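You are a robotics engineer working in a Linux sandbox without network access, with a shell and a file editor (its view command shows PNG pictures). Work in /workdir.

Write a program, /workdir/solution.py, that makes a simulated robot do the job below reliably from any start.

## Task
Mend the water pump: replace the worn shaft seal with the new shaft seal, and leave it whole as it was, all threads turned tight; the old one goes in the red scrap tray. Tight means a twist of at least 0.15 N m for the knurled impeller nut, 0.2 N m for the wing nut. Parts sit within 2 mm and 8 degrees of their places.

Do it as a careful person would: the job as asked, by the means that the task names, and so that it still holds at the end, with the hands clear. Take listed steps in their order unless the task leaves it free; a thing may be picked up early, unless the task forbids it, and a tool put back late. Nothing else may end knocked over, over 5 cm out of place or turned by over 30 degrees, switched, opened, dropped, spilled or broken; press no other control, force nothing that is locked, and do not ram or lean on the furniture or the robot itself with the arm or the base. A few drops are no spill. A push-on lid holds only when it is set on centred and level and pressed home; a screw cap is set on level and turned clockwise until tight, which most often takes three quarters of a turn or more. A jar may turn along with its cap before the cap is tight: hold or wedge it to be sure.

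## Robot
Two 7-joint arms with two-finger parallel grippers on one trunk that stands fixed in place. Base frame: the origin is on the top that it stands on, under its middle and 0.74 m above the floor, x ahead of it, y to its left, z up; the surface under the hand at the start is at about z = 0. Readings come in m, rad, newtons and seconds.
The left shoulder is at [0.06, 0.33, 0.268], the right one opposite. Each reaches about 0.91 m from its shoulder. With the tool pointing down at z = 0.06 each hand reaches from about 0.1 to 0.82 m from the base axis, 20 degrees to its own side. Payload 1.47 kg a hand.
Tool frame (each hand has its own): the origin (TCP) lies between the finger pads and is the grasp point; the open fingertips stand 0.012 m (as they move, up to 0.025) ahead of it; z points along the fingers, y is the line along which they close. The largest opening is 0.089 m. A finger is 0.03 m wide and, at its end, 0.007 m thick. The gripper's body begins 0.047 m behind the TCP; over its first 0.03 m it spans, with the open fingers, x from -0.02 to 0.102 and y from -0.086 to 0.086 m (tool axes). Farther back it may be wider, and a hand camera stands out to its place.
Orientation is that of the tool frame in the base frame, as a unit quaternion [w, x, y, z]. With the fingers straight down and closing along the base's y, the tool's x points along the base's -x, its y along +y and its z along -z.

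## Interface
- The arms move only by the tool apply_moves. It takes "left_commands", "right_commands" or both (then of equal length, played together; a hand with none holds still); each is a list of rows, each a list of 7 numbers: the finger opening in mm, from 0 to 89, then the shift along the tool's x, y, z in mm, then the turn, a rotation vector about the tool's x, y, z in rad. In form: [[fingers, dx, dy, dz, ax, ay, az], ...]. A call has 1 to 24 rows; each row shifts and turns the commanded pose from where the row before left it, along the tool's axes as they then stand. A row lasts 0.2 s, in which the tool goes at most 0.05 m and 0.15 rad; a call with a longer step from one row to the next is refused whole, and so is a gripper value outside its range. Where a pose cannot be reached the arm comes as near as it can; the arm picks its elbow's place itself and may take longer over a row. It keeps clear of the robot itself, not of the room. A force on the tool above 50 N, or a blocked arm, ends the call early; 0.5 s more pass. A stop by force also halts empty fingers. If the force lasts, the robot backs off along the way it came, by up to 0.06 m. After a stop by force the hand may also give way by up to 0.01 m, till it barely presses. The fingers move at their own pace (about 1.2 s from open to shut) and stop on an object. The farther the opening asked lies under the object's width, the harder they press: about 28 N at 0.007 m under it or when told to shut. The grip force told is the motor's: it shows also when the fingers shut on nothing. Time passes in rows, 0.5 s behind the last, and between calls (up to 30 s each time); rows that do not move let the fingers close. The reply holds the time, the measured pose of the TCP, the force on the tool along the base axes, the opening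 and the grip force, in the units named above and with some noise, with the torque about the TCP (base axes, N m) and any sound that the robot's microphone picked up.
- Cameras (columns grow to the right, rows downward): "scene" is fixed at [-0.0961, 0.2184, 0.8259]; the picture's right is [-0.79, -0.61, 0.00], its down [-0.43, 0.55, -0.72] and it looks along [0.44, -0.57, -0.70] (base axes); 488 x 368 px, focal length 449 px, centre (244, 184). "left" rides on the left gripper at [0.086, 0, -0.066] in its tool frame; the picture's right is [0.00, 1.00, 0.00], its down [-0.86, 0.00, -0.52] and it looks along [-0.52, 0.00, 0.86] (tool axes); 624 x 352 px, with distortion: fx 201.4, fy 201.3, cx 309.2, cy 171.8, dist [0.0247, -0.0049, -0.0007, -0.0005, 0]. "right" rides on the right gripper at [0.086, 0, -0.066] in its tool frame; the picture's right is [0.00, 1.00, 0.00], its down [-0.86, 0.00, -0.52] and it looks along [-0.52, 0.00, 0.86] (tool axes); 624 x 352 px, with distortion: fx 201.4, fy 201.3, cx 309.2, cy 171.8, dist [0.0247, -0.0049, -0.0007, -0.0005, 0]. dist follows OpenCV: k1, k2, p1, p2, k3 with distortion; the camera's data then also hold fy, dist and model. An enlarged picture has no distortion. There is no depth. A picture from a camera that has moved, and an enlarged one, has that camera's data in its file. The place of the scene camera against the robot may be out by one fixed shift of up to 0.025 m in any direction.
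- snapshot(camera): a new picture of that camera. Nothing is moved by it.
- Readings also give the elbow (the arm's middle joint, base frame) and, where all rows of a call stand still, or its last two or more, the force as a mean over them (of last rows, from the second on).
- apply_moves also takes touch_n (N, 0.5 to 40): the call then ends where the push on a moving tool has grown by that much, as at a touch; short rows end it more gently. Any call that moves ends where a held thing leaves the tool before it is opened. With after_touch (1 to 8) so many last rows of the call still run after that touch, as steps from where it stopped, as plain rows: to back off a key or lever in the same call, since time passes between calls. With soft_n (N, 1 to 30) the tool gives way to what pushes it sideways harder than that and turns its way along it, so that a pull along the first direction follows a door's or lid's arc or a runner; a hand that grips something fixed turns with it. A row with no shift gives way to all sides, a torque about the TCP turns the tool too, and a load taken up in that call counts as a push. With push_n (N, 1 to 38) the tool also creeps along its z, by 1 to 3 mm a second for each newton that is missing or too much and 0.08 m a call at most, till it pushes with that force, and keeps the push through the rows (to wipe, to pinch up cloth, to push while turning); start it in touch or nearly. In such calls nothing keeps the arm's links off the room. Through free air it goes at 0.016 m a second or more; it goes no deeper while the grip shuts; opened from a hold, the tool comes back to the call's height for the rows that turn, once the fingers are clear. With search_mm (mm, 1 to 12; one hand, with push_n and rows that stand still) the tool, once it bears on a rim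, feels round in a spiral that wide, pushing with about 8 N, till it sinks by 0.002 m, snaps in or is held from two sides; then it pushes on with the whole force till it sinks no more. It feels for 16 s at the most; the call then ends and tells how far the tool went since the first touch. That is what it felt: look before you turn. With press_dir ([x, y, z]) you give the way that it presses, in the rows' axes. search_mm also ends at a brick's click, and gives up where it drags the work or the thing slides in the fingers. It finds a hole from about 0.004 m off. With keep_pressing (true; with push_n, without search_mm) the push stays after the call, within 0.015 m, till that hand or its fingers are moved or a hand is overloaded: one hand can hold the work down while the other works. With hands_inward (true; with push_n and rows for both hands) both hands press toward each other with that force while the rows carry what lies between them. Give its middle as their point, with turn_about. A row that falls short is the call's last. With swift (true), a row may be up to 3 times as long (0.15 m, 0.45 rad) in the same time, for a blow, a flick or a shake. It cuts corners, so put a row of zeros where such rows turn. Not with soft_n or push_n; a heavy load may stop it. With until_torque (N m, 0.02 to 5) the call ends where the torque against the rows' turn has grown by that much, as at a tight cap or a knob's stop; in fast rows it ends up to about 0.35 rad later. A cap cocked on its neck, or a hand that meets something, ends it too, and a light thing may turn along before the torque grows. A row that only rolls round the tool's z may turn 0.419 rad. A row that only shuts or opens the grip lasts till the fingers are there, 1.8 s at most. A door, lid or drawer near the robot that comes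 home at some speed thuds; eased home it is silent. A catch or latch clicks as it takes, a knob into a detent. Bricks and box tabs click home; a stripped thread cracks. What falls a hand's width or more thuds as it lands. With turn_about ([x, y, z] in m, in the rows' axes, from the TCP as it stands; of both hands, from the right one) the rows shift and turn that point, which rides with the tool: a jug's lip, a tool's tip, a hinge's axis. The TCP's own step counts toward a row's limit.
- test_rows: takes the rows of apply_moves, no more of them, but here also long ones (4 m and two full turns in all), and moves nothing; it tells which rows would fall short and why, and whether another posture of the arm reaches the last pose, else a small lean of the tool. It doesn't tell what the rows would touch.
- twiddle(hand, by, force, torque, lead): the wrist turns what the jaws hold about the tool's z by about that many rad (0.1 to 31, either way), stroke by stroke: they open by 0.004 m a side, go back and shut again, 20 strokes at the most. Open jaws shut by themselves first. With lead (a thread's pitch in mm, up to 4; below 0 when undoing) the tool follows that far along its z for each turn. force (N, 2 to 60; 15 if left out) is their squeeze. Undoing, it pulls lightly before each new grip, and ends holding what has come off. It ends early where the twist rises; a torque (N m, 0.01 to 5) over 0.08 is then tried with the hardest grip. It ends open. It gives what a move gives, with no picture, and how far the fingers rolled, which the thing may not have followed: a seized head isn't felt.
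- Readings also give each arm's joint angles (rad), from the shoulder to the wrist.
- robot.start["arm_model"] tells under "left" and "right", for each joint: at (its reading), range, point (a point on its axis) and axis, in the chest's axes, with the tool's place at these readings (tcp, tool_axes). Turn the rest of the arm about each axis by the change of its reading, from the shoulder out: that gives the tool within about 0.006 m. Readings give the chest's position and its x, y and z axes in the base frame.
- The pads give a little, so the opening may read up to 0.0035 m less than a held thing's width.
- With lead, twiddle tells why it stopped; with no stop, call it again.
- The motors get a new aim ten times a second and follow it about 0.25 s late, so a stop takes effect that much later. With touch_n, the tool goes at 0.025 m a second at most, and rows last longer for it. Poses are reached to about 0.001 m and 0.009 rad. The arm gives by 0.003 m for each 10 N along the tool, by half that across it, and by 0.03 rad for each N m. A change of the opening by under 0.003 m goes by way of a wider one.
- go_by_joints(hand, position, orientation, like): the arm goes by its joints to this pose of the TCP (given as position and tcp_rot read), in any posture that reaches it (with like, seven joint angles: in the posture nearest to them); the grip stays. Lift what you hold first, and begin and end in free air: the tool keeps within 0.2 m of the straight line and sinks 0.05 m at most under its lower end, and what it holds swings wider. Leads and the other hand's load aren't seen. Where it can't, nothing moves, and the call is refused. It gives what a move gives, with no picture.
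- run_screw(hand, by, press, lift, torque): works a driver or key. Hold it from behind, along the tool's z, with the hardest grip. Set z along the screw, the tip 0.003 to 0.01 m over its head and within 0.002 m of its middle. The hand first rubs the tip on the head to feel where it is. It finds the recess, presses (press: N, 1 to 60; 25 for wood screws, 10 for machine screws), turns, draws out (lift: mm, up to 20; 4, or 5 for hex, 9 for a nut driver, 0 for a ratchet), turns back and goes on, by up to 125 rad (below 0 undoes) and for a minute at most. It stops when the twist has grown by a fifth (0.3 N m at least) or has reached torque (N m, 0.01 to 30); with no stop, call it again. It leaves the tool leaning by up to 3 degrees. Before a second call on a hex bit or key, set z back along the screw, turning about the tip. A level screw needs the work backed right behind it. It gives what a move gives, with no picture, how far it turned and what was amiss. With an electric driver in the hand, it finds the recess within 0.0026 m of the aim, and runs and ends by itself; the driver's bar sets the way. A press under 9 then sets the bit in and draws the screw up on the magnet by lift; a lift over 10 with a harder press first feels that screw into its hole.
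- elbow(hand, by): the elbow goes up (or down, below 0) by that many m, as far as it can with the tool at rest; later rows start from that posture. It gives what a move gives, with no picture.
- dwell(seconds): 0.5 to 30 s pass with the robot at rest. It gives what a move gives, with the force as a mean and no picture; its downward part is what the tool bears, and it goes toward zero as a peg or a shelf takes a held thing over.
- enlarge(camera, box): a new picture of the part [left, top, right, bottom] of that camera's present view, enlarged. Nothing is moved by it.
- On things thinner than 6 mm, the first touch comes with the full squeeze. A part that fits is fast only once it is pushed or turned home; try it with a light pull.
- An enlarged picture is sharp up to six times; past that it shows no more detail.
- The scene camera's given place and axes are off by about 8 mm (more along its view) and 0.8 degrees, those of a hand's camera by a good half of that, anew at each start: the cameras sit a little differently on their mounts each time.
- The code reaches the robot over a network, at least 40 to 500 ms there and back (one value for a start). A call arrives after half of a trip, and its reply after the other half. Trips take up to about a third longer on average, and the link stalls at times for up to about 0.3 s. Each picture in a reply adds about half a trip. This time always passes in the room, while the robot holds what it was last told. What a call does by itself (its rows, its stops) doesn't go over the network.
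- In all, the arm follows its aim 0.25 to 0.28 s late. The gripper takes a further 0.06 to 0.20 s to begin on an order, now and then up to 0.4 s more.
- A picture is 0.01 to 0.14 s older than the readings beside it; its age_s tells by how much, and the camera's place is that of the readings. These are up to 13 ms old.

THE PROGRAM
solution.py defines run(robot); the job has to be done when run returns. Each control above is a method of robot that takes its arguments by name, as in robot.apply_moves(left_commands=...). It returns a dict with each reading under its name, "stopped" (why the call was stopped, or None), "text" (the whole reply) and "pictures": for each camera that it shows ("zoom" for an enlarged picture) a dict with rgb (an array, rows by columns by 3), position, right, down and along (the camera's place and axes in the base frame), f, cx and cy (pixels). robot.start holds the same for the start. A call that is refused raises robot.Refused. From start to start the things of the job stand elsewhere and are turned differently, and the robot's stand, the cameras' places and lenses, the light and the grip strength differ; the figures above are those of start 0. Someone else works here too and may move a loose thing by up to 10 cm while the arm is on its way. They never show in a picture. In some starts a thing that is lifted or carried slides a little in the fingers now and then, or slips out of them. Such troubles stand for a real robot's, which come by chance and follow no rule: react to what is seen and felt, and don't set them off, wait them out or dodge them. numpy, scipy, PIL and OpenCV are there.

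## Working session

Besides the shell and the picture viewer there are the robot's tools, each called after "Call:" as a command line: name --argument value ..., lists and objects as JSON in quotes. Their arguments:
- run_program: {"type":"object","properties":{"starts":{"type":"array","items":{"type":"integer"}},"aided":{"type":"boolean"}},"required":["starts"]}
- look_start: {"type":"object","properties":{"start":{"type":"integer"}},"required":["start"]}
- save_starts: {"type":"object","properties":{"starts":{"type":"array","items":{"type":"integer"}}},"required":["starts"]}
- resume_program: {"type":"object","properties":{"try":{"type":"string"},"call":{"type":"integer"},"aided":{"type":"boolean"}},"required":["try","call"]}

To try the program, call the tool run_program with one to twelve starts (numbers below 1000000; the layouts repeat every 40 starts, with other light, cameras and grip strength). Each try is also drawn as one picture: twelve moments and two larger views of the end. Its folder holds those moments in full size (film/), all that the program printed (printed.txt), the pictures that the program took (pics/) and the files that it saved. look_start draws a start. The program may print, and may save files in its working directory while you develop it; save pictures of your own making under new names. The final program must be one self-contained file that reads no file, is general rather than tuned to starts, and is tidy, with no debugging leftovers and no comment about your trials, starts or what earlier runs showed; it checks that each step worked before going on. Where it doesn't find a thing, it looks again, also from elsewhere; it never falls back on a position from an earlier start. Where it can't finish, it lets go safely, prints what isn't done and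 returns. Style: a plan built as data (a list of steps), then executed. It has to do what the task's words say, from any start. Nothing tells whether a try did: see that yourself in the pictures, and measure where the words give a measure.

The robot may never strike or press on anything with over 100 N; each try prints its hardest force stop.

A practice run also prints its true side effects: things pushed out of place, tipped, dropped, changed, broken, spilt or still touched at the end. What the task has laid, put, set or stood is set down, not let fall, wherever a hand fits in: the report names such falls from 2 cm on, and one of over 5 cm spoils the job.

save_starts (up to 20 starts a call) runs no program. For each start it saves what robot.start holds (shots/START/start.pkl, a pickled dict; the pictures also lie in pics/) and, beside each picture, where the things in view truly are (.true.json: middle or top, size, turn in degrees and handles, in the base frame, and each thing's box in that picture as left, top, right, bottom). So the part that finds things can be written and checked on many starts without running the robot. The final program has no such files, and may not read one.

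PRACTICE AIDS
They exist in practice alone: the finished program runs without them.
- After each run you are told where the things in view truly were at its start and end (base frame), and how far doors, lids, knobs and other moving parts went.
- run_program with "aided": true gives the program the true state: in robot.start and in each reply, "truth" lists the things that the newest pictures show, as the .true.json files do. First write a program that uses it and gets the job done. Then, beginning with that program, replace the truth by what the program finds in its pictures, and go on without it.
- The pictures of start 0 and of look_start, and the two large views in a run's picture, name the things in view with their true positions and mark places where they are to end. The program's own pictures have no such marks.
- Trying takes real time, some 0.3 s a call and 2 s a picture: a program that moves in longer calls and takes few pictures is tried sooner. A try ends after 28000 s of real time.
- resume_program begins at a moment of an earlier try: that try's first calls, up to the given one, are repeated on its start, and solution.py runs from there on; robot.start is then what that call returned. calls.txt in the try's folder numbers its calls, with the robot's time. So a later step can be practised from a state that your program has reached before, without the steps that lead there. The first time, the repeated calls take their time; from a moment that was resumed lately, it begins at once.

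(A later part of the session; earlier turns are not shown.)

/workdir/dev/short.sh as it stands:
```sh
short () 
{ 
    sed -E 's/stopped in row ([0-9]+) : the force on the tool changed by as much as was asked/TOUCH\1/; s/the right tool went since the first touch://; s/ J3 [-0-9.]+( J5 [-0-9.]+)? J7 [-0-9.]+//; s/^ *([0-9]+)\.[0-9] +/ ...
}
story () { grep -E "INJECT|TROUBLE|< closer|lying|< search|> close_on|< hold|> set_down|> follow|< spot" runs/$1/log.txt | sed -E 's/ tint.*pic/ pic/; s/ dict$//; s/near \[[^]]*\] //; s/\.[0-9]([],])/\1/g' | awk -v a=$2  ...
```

```bash
cd /workdir; . dev/short.sh; f() { sed -E 's/ F \[.*T [-0-9.]+//; s/right hand out of reach, approached as far as the arm can/OOR/; s/ \(1 is at the shoulder\)//; s/^ *([0-9]+)\.[0-9] +/\1 /' | cut -c1-215; }; story 039_start483 150 800 140 | grep -vE "spot.*False|lying|> follow" | head -24; echo; n=$(grep -n "TROUBLE a pose" runs/039_start483/log.txt | head -1 | cut -d: -f1); sed -n "$((n-9)),$((n+9))p" runs/039_start483/log.txt | f; echo; n=$(grep -n "TROUBLE a pose" runs/039_start654/log.txt | head -1 | cut -d: -f1); sed -n "$((n-7)),$((n))p" runs/039_start654/log.txt | f;  grep -B3 "TROUBLE a pose" runs/039_start654/log.txt | tail -4 | f
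```

```text
164 > set_down S([299, 43, 35] y57 t0) table
177 < spot first wing nut True [299, 43, 0] yaw 57.4 TRUE [300, 44, 10] foot 0 yaw -162.0 tilt 0  pic 14
183 < spot second wing nut True [202, -131, 110] yaw -48.7 TRUE [203, -132, 120] foot 110 yaw -90.0 tilt 0  pic 15
183 > close_on second wing nut S([203, -132, 145] y-49 t0)
191 < hold [-0, -0, 35] gap 3.1
292 > set_down S([251, 55, 35] y6 t0) table
308 < spot second wing nut True [254, 54, 0] yaw 6.4 TRUE [254, 55, 10] foot 0 yaw 146.0 tilt 0  pic 16
312 < spot cover True [203, -70, 96] yaw 0.5 TRUE [203, -70, 116] foot 96 yaw -90.0 tilt 0  pic 17
312 > close_on cover S([203, -70, 142] y0 t0)
319 < hold [-0, -0, 46] gap 40.1
322 > set_down S([156, 144, 46] y79 t0) table
335 < spot cover True [158, 144, 0] yaw 78.6 TRUE [158, 144, 20] foot 0 yaw -12.0 tilt 0  pic 18
342 < spot knurled nut True [203, -70, 104] yaw 0.0 TRUE [203, -70, 110] foot 104 yaw -90.0 tilt 0  pic 19
342 > close_on knurled nut S([203, -70, 132] y-71 t0)
350 < hold [0, -0, 27] gap 22.0
435 !! TROUBLE stopped in row 13 (right hand): the held thing left the tool; the commanded pose is now the measured one
444 < spot knurled nut True [203, -70, 110] yaw 0.0 TRUE [203, -70, 116] foot 110 yaw -66.0 tilt 0  pic 20
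444 > close_on knurled nut S([203, -70, 138] y-71 t0)
451 < hold [0, -0, 28] gap 21.8
455 > set_down S([291, 123, 28] y63 t0) table
459 !! TROUBLE stopped in row 9 (right hand): the held thing left the tool; the commanded pose is now the measured one
509 < closer 0.34 [260, 86, 7] tilt 93  pic 32
534 < closer 0.23 [358, -133, 37] tilt 104  pic 35
590 < closer 0.23 [398, -27, 45] tilt 70  pic 41

733 #357 apply 24  p [13.5, 47.4, 212.2] y176 l0.3 w32.0 g0 J3 0.6 J5 0.2 J7 -1.6 
735 #358 apply 4  p [0.1, 46.2, 212.1] y-162 l0.3 w32.0 g0 J3 0.6 J5 0.2 J7 -1.9 
735 < closer 0.37 [-1.4, 41.3, 50.0] tilt 87  pic 67
735 test right hand would fall short: row 1, 2, 3 (row 1: the arm would meet the robot's body; short by 0.082 m and 0.244 rad; another posture of the arm reaches the last pose)
735 test right hand would fall short: row 1, 2, 3 (row 1: the arm would meet the robot's body; short by 0.059 m and 0.82 rad; another posture of the arm reaches the last pose)
735 test right hand would fall short: row 1, 2, 3 (row 1: the arm would meet the robot's body; short by 0.081 m and 0.175 rad; another posture of the arm reaches the last pose)
735 > travel S([127.5, -150.2, 270.0] y-31 t0)
740 #364 apply 24  p [1.2, 45.5, 212.0] y-163 l0.3 w32.0 g0 J3 0.6 J5 0.2 J7 -1.9 OOR: row 1 (row 1: the arm would meet the robot's body; short by 0.009 m and 0.122 rad)
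741 #365 apply 1  p [1.2, 45.6, 212.1] y-163 l0.3 w32.0 g0 J3 0.6 J5 0.2 J7 -1.9 OOR: row 1 (row 1: the arm would meet the robot's body; short by 0.004 m and 0.052 rad)
741 !! TROUBLE a pose is out of reach
741 > recover
742 #366 apply 1  p [1.2, 45.6, 212.0] y-163 l0.3 w32.0 g0 J3 0.6 J5 0.2 J7 -1.9 
744 #367 apply 1  p [1.2, 45.6, 212.0] y-163 l0.3 w41.8 g0 J3 0.6 J5 0.2 J7 -1.9 
745 #368 apply 4  p [1.2, 45.6, 212.0] y-163 l0.3 w41.8 g0 J3 0.6 J5 0.2 J7 -1.9 OOR: row 1 (row 1: the arm would meet the robot's body; short by 0.015 m and 0.0 rad)
746 #369 apply 1  p [1.2, 45.6, 212.0] y-163 l0.3 w41.8 g0 J3 0.6 J5 0.2 J7 -1.9 
746 !! TROUBLE a pose is out of reach
746 > recover
747 #370 apply 1  p [1.2, 45.6, 212.0] y-163 l0.3 w41.8 g0 J3 0.6 J5 0.2 J7 -1.9 
748 #371 apply 1  p [1.2, 45.6, 211.9] y-163 l0.3 w52.1 g0 J3 0.6 J5 0.2 J7 -1.9 

437 #247 apply 3  p [201.8, -191.0, 76.3] y-52 l17.9 w34.7 g0 J3 0.2 J5 0.6 J7 1.0 
437 < spot new seal near [194.1, -181.4, 0.0] True [193.8, -180.7, 0.0] yaw 0.0 TRUE [194.0, -181.0, 6.0] foot 0 yaw 33.0 tilt 0  pic 26
437 > close_on new seal S([201.4, -190.5, 30.6] y-52 t18)
439 #249 apply 7 touch=6 p [202.0, -190.4, 51.1] y-52 l17.9 w34.7 g0 J3 -0.1 J5 0.4 J7 1.1 
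440 #250 apply 1  p [200.9, -190.5, 50.9] y-52 l18.2 w34.7 g0 J3 -0.1 J5 0.5 J7 1.1 
441 #251 apply 5 touch=6 p [201.4, -190.8, 50.7] y-52 l18.2 w34.7 g0 J3 -0.1 J5 0.5 J7 1.1 OOR: row 1 (row 1: the arm would meet the robot's body; short by 0.004 m and 0.0 rad)
442 #252 apply 1  p [201.2, -190.8, 50.6] y-52 l17.8 w34.7 g0 J3 -0.1 J5 0.5 J7 1.1 
442 !! TROUBLE a pose is out of reach
459 > close_on new seal S([196.1, -185.4, 27.2] y-67 t0)
461 #266 apply 7 touch=6 p [196.2, -185.2, 60.9] y-67 l0.2 w34.6 g0 J3 0.4 J5 0.4 J7 1.7 OOR: row 4 (row 4: the arm would meet the robot's body; short by 0.004 m and 0.0 rad)
462 #267 apply 3  p [196.3, -185.6, 72.5] y-67 l0.0 w34.6 g0 J3 0.4 J5 0.4 J7 1.7 
462 !! TROUBLE a pose is out of reach
```

```bash
cd /workdir && ls && wc -l src/*.py && diff -rq src src_038
```

```text
build.sh
dev
log.txt
mont.py
pics
runs
shots
solution.py
src
src_021
src_023
src_024
src_027
src_030
src_033
src_037
src_038
start0
summ.py
   44 src/a_head.py
  211 src/b_vision.py
  387 src/c_things.py
  186 src/d_arm.py
  257 src/e_bench.py
  679 src/f_job.py
   52 src/g_plan.py
 1816 total
```

```bash
cd /workdir && cat src/a_head.py src/d_arm.py src/e_bench.py
```

```text
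"""Replace the shaft seal of a water pump, working with the right arm and its hand camera."""
from dataclasses import dataclass, field, replace
from functools import lru_cache
from itertools import chain, islice, product

import cv2
import numpy as np
from scipy import ndimage
from scipy.optimize import least_squares
from scipy.spatial.transform import Rotation

PI = np.pi
UPRIGHT = np.array([0.0, 0.0, 1.0])


class Trouble(Exception):
    """Something did not go as expected."""


class OutOfReach(Trouble):
    """The arm fell short of a pose."""


def at(place, z):
    """The point over a place at the height z."""
    return np.array([place[0], place[1], z])


def heading(angle):
    return np.array([np.cos(angle), np.sin(angle), 0.0])


def apart(a, b):
    """The distance of two places, seen from above."""
    return float(np.hypot(a[0] - b[0], a[1] - b[1]))


def nearest(angle, to, period=2 * PI):
    """The angle's equivalent that lies nearest to another."""
    return to + (angle - to + period / 2) % period - period / 2


def about_z(angle):
    return Rotation.from_rotvec([0.0, 0.0, angle])


# ---------------------------------------------------------------- the arm

UP = [0, 0, -1]                 # in the axes of a tool that points down
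MOST_SHIFT, MOST_TURN, MOST_ROLL, MOST_ROWS = 0.048, 0.145, 0.41, 24
MOST_TWIST = 2.3                # of the wrist, from where the camera faces away from the shoulder
NEAREST, FARTHEST = 0.187, 0.66  # of the wrist, from the shoulder's axis


@dataclass(eq=False)
class Stance:
    """A pose of the tool, fingers down: the TCP, the heading of the camera's side, and the wrist's lean that way."""
    place: np.ndarray
    yaw: float
    tilt: float = 0.0

    @property
    def tool(self):
        return Rotation.from_euler("ZXY", [self.yaw, PI, -self.tilt])

    def higher(self, by):
        return Stance(self.place + [0, 0, by], self.yaw, self.tilt)

    def level(self, z):
        return self.higher(z - self.place[2])

    def equals(self, other):
        turn = abs(self.yaw - other.yaw) + abs(self.tilt - other.tilt)
        return np.linalg.norm(self.place - other.place) < 0.002 and turn < 0.01

    def resembles(self, other):
        return apart(self.place, other.place) < 0.02 and abs(self.yaw - other.yaw) + 2 * abs(self.tilt - other.tilt) < 0.4


class Arm:
    """One arm with its gripper and camera. Its aim is the commanded pose, from which the next row goes on."""

    def __init__(self, robot, hand):
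        self.robot, self.hand, self.reading = robot, hand, robot.start
        self.shoulder = at(np.add(robot.start["chest position"], robot.start["arm_model"][hand]["point"][0]), 0.0)
        self.opening = min(self.gap, 89.0)
        self.aim_here()
        self.mount = Mount(robot.start["pictures"][hand], self.tcp, self.tool)

    def read(self, name):
        return self.reading[f"{self.hand}_{name}"]

    @property
    def tcp(self):
        return np.array(self.read("position"))

    @property
    def tool(self):
        w, x, y, z = self.read("tcp_rot")
        return Rotation.from_quat([x, y, z, w])

    @property
    def camera(self):
        return self.tcp + self.tool.apply(self.mount.place)

    @property
    def gap(self):
        return self.read("finger_gap") * 1000

    @property
    def stance(self):
        place, tool = self.aim
        _, side, ahead = tool.as_matrix().T
        yaw = nearest(np.arctan2(side[0], -side[1]), self.facing(place, self.read("joint angles")[6]))
        return Stance(place, yaw, np.arcsin(-ahead @ heading(yaw)))

    @property
    def twist(self):
        return self.facing(self.aim[0]) - self.stance.yaw

    def aim_here(self):
        self.aim = self.tcp, self.tool

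    def facing(self, place, twist=0.0):
        """The yaw that the tool has over a place with the wrist at this twist."""
        return np.arctan2(place[1] - self.shoulder[1], place[0] - self.shoulder[0]) - twist

    def spans(self, stance):
        """Whether a stance lies in the ring and the twist that the arm works in, with the tool not in line with the arm."""
        wrist = stance.place - stance.tool.apply([0, 0, 0.25])
        twist = abs(self.facing(stance.place) - stance.yaw)
        return NEAREST <= apart(wrist, self.shoulder) <= FARTHEST and 0.6 * (stance.tilt < -0.95) <= twist <= MOST_TWIST

    def reaches(self, stances):
        rows = self.rows(stances, cut=False)
        return "fall short" not in self.robot.test_rows(**{f"{self.hand}_commands": rows})["text"]

    def way(self, start, goal, step=MOST_SHIFT):
        """Stances from one to another, on a curve round the shoulder."""
        ends = np.array([[apart(end.place, self.shoulder), self.facing(end.place), end.place[2], end.yaw, end.tilt]
                         for end in (start, goal)])
        out, swing, rise, turn, lean = np.abs(ends[1] - ends[0])
        length = np.linalg.norm([out, swing * ends[:, 0].max(), rise])
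        count = int(max(length / step, (turn + lean) / MOST_TURN) * 1.02) + 1
        return [Stance(at(self.shoulder + radius * heading(azimuth), z), yaw, tilt)
                for radius, azimuth, z, yaw, tilt in np.linspace(*ends, count + 1)[1:]]

    def rows(self, stances, origin=None, cut=True):
        """The rows that lead through stances, from the aim or another pose."""
        (place, tool), rows = origin or self.aim, []
        for stance in stances:
            shift, turn = stance.place - place, (tool.inv() * stance.tool).as_rotvec()
            pieces = int(cut * max(np.linalg.norm(shift) / MOST_SHIFT, np.linalg.norm(turn) / MOST_TURN)) + 1
            for _ in range(pieces):
                rows.append([self.opening, *tool.inv().apply(shift / pieces) * 1000, *turn / pieces])
                place, tool = place + shift / pieces, tool * Rotation.from_rotvec(turn / pieces)
        return np.array(rows).tolist()

    def still(self, count=1):
        return [[self.opening, 0, 0, 0, 0, 0, 0]] * count

    def rolling(self, angle, step=MOST_ROLL):
        """Rows that turn the tool about its own axis, counter-clockwise from above."""
        count = int(abs(angle) / step) + 1
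        return [[self.opening, 0, 0, 0, 0, 0, -float(angle) / count]] * count

    def send(self, rows, **options):
        """Play rows. Tells whether a touch, a torque or a search that was asked for ended them."""
        for first in range(0, len(rows), MOST_ROWS):
            some = rows[first:first + MOST_ROWS]
            self.reading = self.robot.apply_moves(**{f"{self.hand}_commands": some}, **options)
            stop, short = self.reading["stopped"], "out of reach" in self.reading["text"]
            for row in some:
                place, tool = self.aim
                self.aim = place + tool.apply(row[1:4]) / 1000, tool * Rotation.from_rotvec(row[4:])
            if stop or short or "push_n" in options:
                self.aim_here()
            if short:
                raise OutOfReach("a pose is out of reach")
            if stop and (not options or any(words in stop for words in ("left the tool", "passed its limit", "blocked"))):
                raise Trouble(stop)
            if stop:
                return True
        return False

    def go(self, goal, step=MOST_SHIFT, rest=1, **options):
        """Move to a stance; back again if the arm falls short of it."""
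        start = self.stance
        try:
            return self.send(self.rows(self.way(start, goal, step)) + self.still(rest), **options)
        except OutOfReach:
            self.send(self.rows(self.way(self.stance, start, step)))
            raise

    def settle(self, goal, opening=None):
        """Make up what the measured pose lacks of a stance and take that as the aim; then maybe set the fingers."""
        rows = self.rows([goal], (self.tcp, self.tool))
        if opening is not None:
            self.opening = opening
            rows += self.still()
        self.send(rows)
        self.aim = goal.place, goal.tool

    def open(self, opening):
        self.opening = opening
        self.send(self.still())
        self.aim_here()

    def unfold(self, stance):
        """Go to a stance by the joints, into a posture from which the wrist can turn far both ways."""
        x, y, z, w = stance.tool.as_quat().tolist()
        azimuth = float(self.facing(stance.place))
        self.reading = self.robot.go_by_joints(hand=self.hand, position=stance.place.tolist(), orientation=[w, x, y, z],
                                               like=[azimuth, -0.5, 0.0, 2.2, 0.0, 1.3, azimuth - float(stance.yaw)])
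        self.aim = stance.place, stance.tool
        if np.linalg.norm(self.tcp - stance.place) > 0.02:
            self.aim_here()
            raise Trouble("the arm did not get over the table")

    def snapshot(self):
        return View(self.robot.snapshot(camera=self.hand)["pictures"][self.hand], self.tcp, self.mount)

    def zoom(self, point, reach):
        """An enlarged view of what lies within reach of a point."""
        whole = View({**self.robot.start["pictures"][self.hand], **self.mount.axes_at(self.tool)}, self.tcp, self.mount)
        size = np.array(whole.rgb.shape[1::-1], float)
        half = size / size[1] * np.clip(reach * whole.scale(point), size[1] / 12, size[1] / 2 - 1)
        middle = np.clip(whole.project(point), half, size - half)
        box = np.r_[middle - half, middle + half].astype(int).tolist()
        return View(self.robot.enlarge(camera=self.hand, box=box)["pictures"]["zoom"], self.tcp, self.mount)


# ---------------------------------------------------------------- the bench, and the room that the hand needs

MAST_RADIUS = 0.04
MARGINS = (0.001, 0.003, 0.007, 0.011, 0.016)


def fingertips(opening):
    """How far the fingertips stand ahead of the TCP; they swing forward as they shut."""
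    return np.sqrt(0.055 ** 2 - (opening / 2000 - 0.009) ** 2) - 0.030


def box_points(x, y, z, spacing=0.011):
    steps = [np.linspace(low, high, int((high - low) / step) + 2)
             for (low, high), step in zip((x, y, z), (spacing, spacing, 0.04))]
    return np.stack(np.meshgrid(*steps), -1).reshape(-1, 3)


@lru_cache(maxsize=None)
def hand_points(opening):
    """Points that fill the hand, in the tool's frame."""
    half, tips = opening / 2000, fingertips(opening)
    link = np.linspace([0, half + 0.017, tips - 0.045], [0, 0.055 + 0.75 * half, -0.034 - 0.62 * half], 6)
    finger = np.concatenate([box_points((-0.015, 0.015), (half, half + 0.0075), (tips - 0.05, tips), 0.008),
                             box_points((-0.009, 0.009), (half, half + 0.0135), (tips - 0.05, tips - 0.009), 0.010),
                             *[link + [x, 0, 0] for x in (-0.010, 0.0, 0.010)], link[-2:] - [0, 0, 0.012]])
    return np.concatenate([
        finger, finger * [1, -1, 1],
        box_points((-0.027, 0.027), (-0.051, 0.051), (-0.080, -0.047)),                     # the body
        box_points((-0.038, 0.038), (-0.051, 0.051), (-0.150, -0.111)),
        box_points((-0.056, -0.030), (-0.020, 0.020), (-0.119, -0.080)),                    # its socket
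        box_points((0.030, 0.108), (-0.020, 0.020), (-0.094, -0.055)),                      # the camera
        box_points((-0.048, 0.048), (-0.048, 0.048), (-0.190, -0.150), 0.02),               # the wrist
        box_points((-0.055, 0.055), (-0.055, 0.055), (-0.300, -0.220), 0.02),
    ])


def closing_points(opening, width):
    """Points of the hand, and of the way that its fingertips go as they shut on a width."""
    swept = box_points((-0.015, 0.015), (width / 2000, opening / 2000), [fingertips(opening)] * 2, 0.005)
    return np.concatenate([hand_points(opening), swept, swept * [1, -1, 1]])


def carried(points, stances):
    """Where points of the tool's frame are in each of some stances."""
    return np.stack([stance.place + stance.tool.apply(points) for stance in stances])


@dataclass(eq=False)
class Hold:
    """How a part sits in the fingers."""
    part: Part
    foot: np.ndarray            # in the tool's frame
    turn: float                 # the part's yaw less the tool's
    opening: float              # at which the fingers let it go
    tilt: float = 0.0           # of the tool, when the part is upright
    square: bool = True         # known to be upright and in the middle of the fingers

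    @property
    def axes(self):
        """The part's axes in the tool's frame."""
        return Stance(self.foot, 0.0, self.tilt).tool.inv()

    def stance(self, foot, yaw, tilt=0.0):
        """The stance with this yaw and tilt that puts the part's foot at a point."""
        stance = Stance(foot, yaw, tilt)
        stance.place = foot - stance.tool.apply(self.foot)
        return stance

    def standing(self, foot, yaw, tilt):
        """Such a stance, raised so far that neither the hand nor the part dips below that point."""
        stance = self.stance(foot, yaw, tilt)
        lowest = stance.place[2] + stance.tool.apply(self.points(self.opening - 10))[:, 2].min()
        return stance.higher(max(foot[2] - lowest, 0.0))

    def points(self, opening):
        """Points of the hand at an opening and of the part, in the tool's frame."""
        ends = np.concatenate([ring(self.part.radius * share, z, count=36)[:, 0]
                               for share, z in ((0.3, 0.0), (0.65, 0.0), (1.0, 0.0), (1.0, self.part.drums[0][1]))])
        return np.concatenate([hand_points(opening), self.foot + self.axes.apply(ends)])

    def shown(self, view, outline):
        """Where an outline of the part is, at the moment of a view."""
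        return outline @ (view.tool * self.axes * about_z(self.turn)).as_matrix().T + view.tcp + view.tool.apply(self.foot)

    def as_seen(self, view):
        """The hold as a view shows it, after the part may have sagged, tipped or turned; this one if the view does not tell.

        A single view tells the distance badly, so that is fitted and then left aside.
        """
        def moved(farther, aside, sag, tilt):
            return replace(self, foot=self.foot + farther * ray / np.linalg.norm(ray) + [0, aside, sag], tilt=tilt)

        def best(holds, outline):
            return np.argmax(outline_match(view, np.stack([hold.shown(view, outline) for hold in holds]), 0.0005))

        part, rims = self.part, outline_of(self.part.rims)
        ray = self.foot - [0, 0, part.height] - view.mount.place
        guesses = list(product(np.arange(-0.002, 0.0085, 0.001), [0.0], np.arange(-0.004, 0.014, 0.0006), [0.0]))
        x = fit_outline([view], lambda x: moved(*x).shown(view, rims), guesses[best([moved(*x) for x in guesses], rims)],
                        [0.002, 0.001, 0.002, 0.05], (0.0006, 0.0004))
        if outline_match(view, moved(*x).shown(view, rims)) < GOOD_MATCH:
            return self
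        seen = replace(self, foot=self.foot + [0, 0, x[2] if abs(x[2]) > 0.0015 else 0.0])
        if part.marks is not None:
            turns = self.turn + np.arange(-0.5, 0.5, 0.005)
            seen.turn = turns[best([replace(moved(*x), turn=turn) for turn in turns], part.marks)]
        return seen if abs(x[3]) < 0.1 else replace(seen, tilt=x[3], square=False)


class Bench:
    """What is known of the table: where the things stand and how high they are."""

    def __init__(self, shoulders):
        self.shoulders, self.parts = shoulders, make_parts()
        self.pump, self.pump_yaw, self.tray, self.tray_yaw = None, 0.0, None, 0.0
        self.grid = Grid(shoulders[0] + [0.2, 0.15, 0], 0.6, 0.004)
        self.bare = np.zeros(self.grid.points().shape[:2], bool)
        self.others = np.zeros(self.bare.shape)

    @property
    def closed(self):
        return self.parts["cover"].state in ("pump", "loose")

    def seat(self, part):
        """Where a part's foot is while it is over its shaft or studs."""
        return placed(np.array([0, part.stud * STUD_SPAN, part.seat + part.rise]), self.pump, self.pump_yaw)

    def standing_parts(self, without):
        """Each part whose place is known, with that place and its yaw."""
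        for part in self.parts.values():
            if part is without or part.state in ("hand", "lost"):
                continue
            yield (part, self.seat(part), self.pump_yaw) if part.state in ("pump", "loose") else (part, part.place, part.yaw)

    def chart(self, views):
        """Mark the bare table, and take every large unknown patch for the foot of something steep and tall."""
        self.bare = np.any([see_bare_table(view, self.grid, self.pump) for view in views], 0)
        known = self.bare.copy()
        for place, radius in [(self.pump, 0.12), (self.tray, 0.085), *[(shoulder, 0.14) for shoulder in self.shoulders]]:
            known |= np.linalg.norm(self.grid.points() - place, axis=-1) < radius
        inside = ndimage.distance_transform_edt(~known) * self.grid.cell
        large = ndimage.distance_transform_edt(inside < 0.045) * self.grid.cell < 0.045
        self.others = np.where(large, np.minimum(3 * inside, 0.29), 0.0)

    def solids(self, without):
        """Place, yaw, blocks and drums of each known thing; the first ones are the feet of the robot's mast and arms."""
        yield np.zeros(3), 0.0, (), ((MAST_RADIUS, 0.05),)
        for shoulder in self.shoulders:
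            yield shoulder, 0.0, (), ((0.062, 0.06), (0.092, 0.012))
        if self.pump is not None:
            yield self.pump, self.pump_yaw, PUMP_BLOCKS, PUMP_DRUMS
            for part, place, yaw in self.standing_parts(without):
                yield place, yaw, part.blocks, part.drums
        if self.tray is not None:
            yield self.tray, self.tray_yaw, tray_blocks(), ()

    def heights(self, points, margin, without=None):
        """The height of what stands under points, or within a margin of them."""
        top = self.others[self.grid.index(points)]
        top = np.where(top > 0, np.minimum(top + 3 * margin, 0.29), 0.0)
        if self.pump is not None:
            (inner, outer, height), radius = CASING_WALL, np.linalg.norm((points - self.pump)[..., :2], axis=-1)
            top = np.maximum(top, ((inner - margin <= radius) & (radius <= outer + margin)) * height)
        for place, yaw, blocks, drums in self.solids(without):
            x, y, _ = np.moveaxis(placed(points - place, 0.0, -yaw), -1, 0)
            for x0, x1, y0, y1, height in blocks:
                outside = (x - np.clip(x, x0, x1)) ** 2 + (y - np.clip(y, y0, y1)) ** 2
                top = np.maximum(top, (outside <= margin ** 2) * (place[2] + height))
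            for radius, height in drums:
                top = np.maximum(top, (x * x + y * y <= (radius + margin) ** 2) * (place[2] + height))
        return top

    def lacking(self, stances, points, margin, without=None):
        """For each stance, how much higher it has to be for points of the tool to keep a margin from all things."""
        points = carried(points, stances)
        top = self.heights(points, margin, without)
        return (top + (top > TRAY_FLOOR) * margin / 2 - points[..., 2]).max(1)

    def room(self, stances, points, without=None):
        """For each stance, about how far points of the tool stay from all things, up to 16 mm."""
        from_mast = np.linalg.norm(carried(points, stances)[..., :2], axis=-1).min(1) - MAST_RADIUS
        room = np.zeros(len(stances))
        for kept, margin in zip((0.0, *MARGINS), MARGINS):
            left = np.flatnonzero((room == kept) & (from_mast > margin))
            if len(left):
                room[left[self.lacking([stances[k] for k in left], points, margin, without) < 0.0005]] = margin
        return room

    def hidden(self, point, camera, without):
        """Whether a known thing stands on a point, or between it and a camera."""
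        ray = np.linspace(point, camera, 100)
        return (self.heights(ray, 0.004, without) > ray[:, 2]).any()

    def may_rest(self, part, points):
        """Whether a part's middle can be at points.

        It is not in mid-air, inside other things only as far as it is hollow, and high up only on the pump's body.
        """
        x, y, z = np.moveaxis(placed(points - self.pump, 0.0, -self.pump_yaw), -1, 0)
        bearing = np.minimum(self.heights(points, 0.004, part), np.where((x < 0.05) & (np.hypot(x, y) < 0.08), 1, TRAY_TOP))
        lowest = self.heights(points, 0.0, part) + 0.004 - part.height * (part.radius > STUD_SPAN)
        return (lowest < z) & (z < bearing + min(part.radius, 0.03) + 0.008)

    def may_lie(self, part, middles, turns):
        """For each pose, 1 if a part can lie so; less by the share of its edges that would be inside other things."""
        edges = edges_of(part)[0][:, 0]
        points = edges[::len(edges) // 16] @ turns.transpose(0, 2, 1) + middles[:, None]
        return self.may_rest(part, middles) * (self.heights(points, 0.0, part) < points[..., 2] + 0.004).mean(-1)

    def note(self, part, middle, turn):
        """Take over the pose in which a part was seen to lie."""
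        side, _, axis = turn.as_matrix().T
        axis = -axis if part.reversible and axis @ (part.axis + UPRIGHT) < 0 else axis
        part.axis = axis if axis[2] < np.cos(0.35) else UPRIGHT
        part.yaw = nearest(np.arctan2(side[1], side[0]), part.yaw, PI)
        part.place = middle - part.axis * part.height / 2
        lowest = part.place[2] if part.axis is UPRIGHT else middle[2] + turn.apply(edges_of(part)[0][:, 0])[:, 2].min()
        if lowest < 0.003:
            part.place[2] -= lowest
        rise, in_tray = part.place[2] - part.seat, placed(middle - self.tray, 0.0, -self.tray_yaw)
        on_guide = apart(middle, self.seat(part)) < 0.004 and -0.004 < rise < part.guide - part.seat - 0.001
        if part.axis is UPRIGHT and on_guide:
            part.state, part.rise = "loose", 0.0 if rise < 0.0025 else THREAD if part.stroke else rise
        elif part.name == "worn seal" and (np.abs(in_tray) < [*TRAY_HALF, TRAY_TOP]).all():
            part.state = "tray"
        else:
            part.state = "fallen"

    def workable(self, points):
        """Whether the right hand can work at places without getting behind the mast or near the other arm."""
        own, other = (points - shoulder for shoulder in self.shoulders)
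        return (own[..., 0] > 0.1 * np.abs(own[..., 1])) & (np.hypot(other[..., 0], other[..., 1]) > 0.17)

    def free_places(self, part):
        """Bare places within the arm's reach where a part may stand for a while, the best first."""
        points = self.grid.points()

        def away(place):
            return np.linalg.norm(points - at(place, 0.0), axis=-1)

        cover, own = self.parts["cover"], self.shoulders[0]
        taken = [(self.pump, 0.11), (self.tray, 0.07), (np.zeros(3), 0.07), (self.shoulders[1], 0.1)]
        taken += [(place, other.radius + 0.005) for other, place, _ in self.standing_parts(part)]
        if self.closed and part is not cover:
            taken += [(place, cover.radius + 0.005) for place in islice(self.free_places(cover), 1)]
        spare = np.min([ndimage.distance_transform_edt(self.bare) * self.grid.cell,
                        *[away(place) - radius for place, radius in taken]], 0) - part.radius
        from_tall = np.minimum(ndimage.distance_transform_edt(self.others < 0.02) * self.grid.cell, away((0, 0)) - 0.07)
        cost = away(self.pump) - 3 * np.minimum(spare, 0.045) - 2 * np.minimum(from_tall, 0.12)
        in_reach = (NEAREST + 0.04 <= away(own)) & (away(own) <= FARTHEST - 0.03) & self.workable(points)
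        cost[(spare < 0.005) | ~in_reach] = np.inf
        while np.isfinite(cost.min()):
            place = points[np.unravel_index(np.argmin(cost), cost.shape)]
            yield place
            cost[away(place) < 0.03] = np.inf
```

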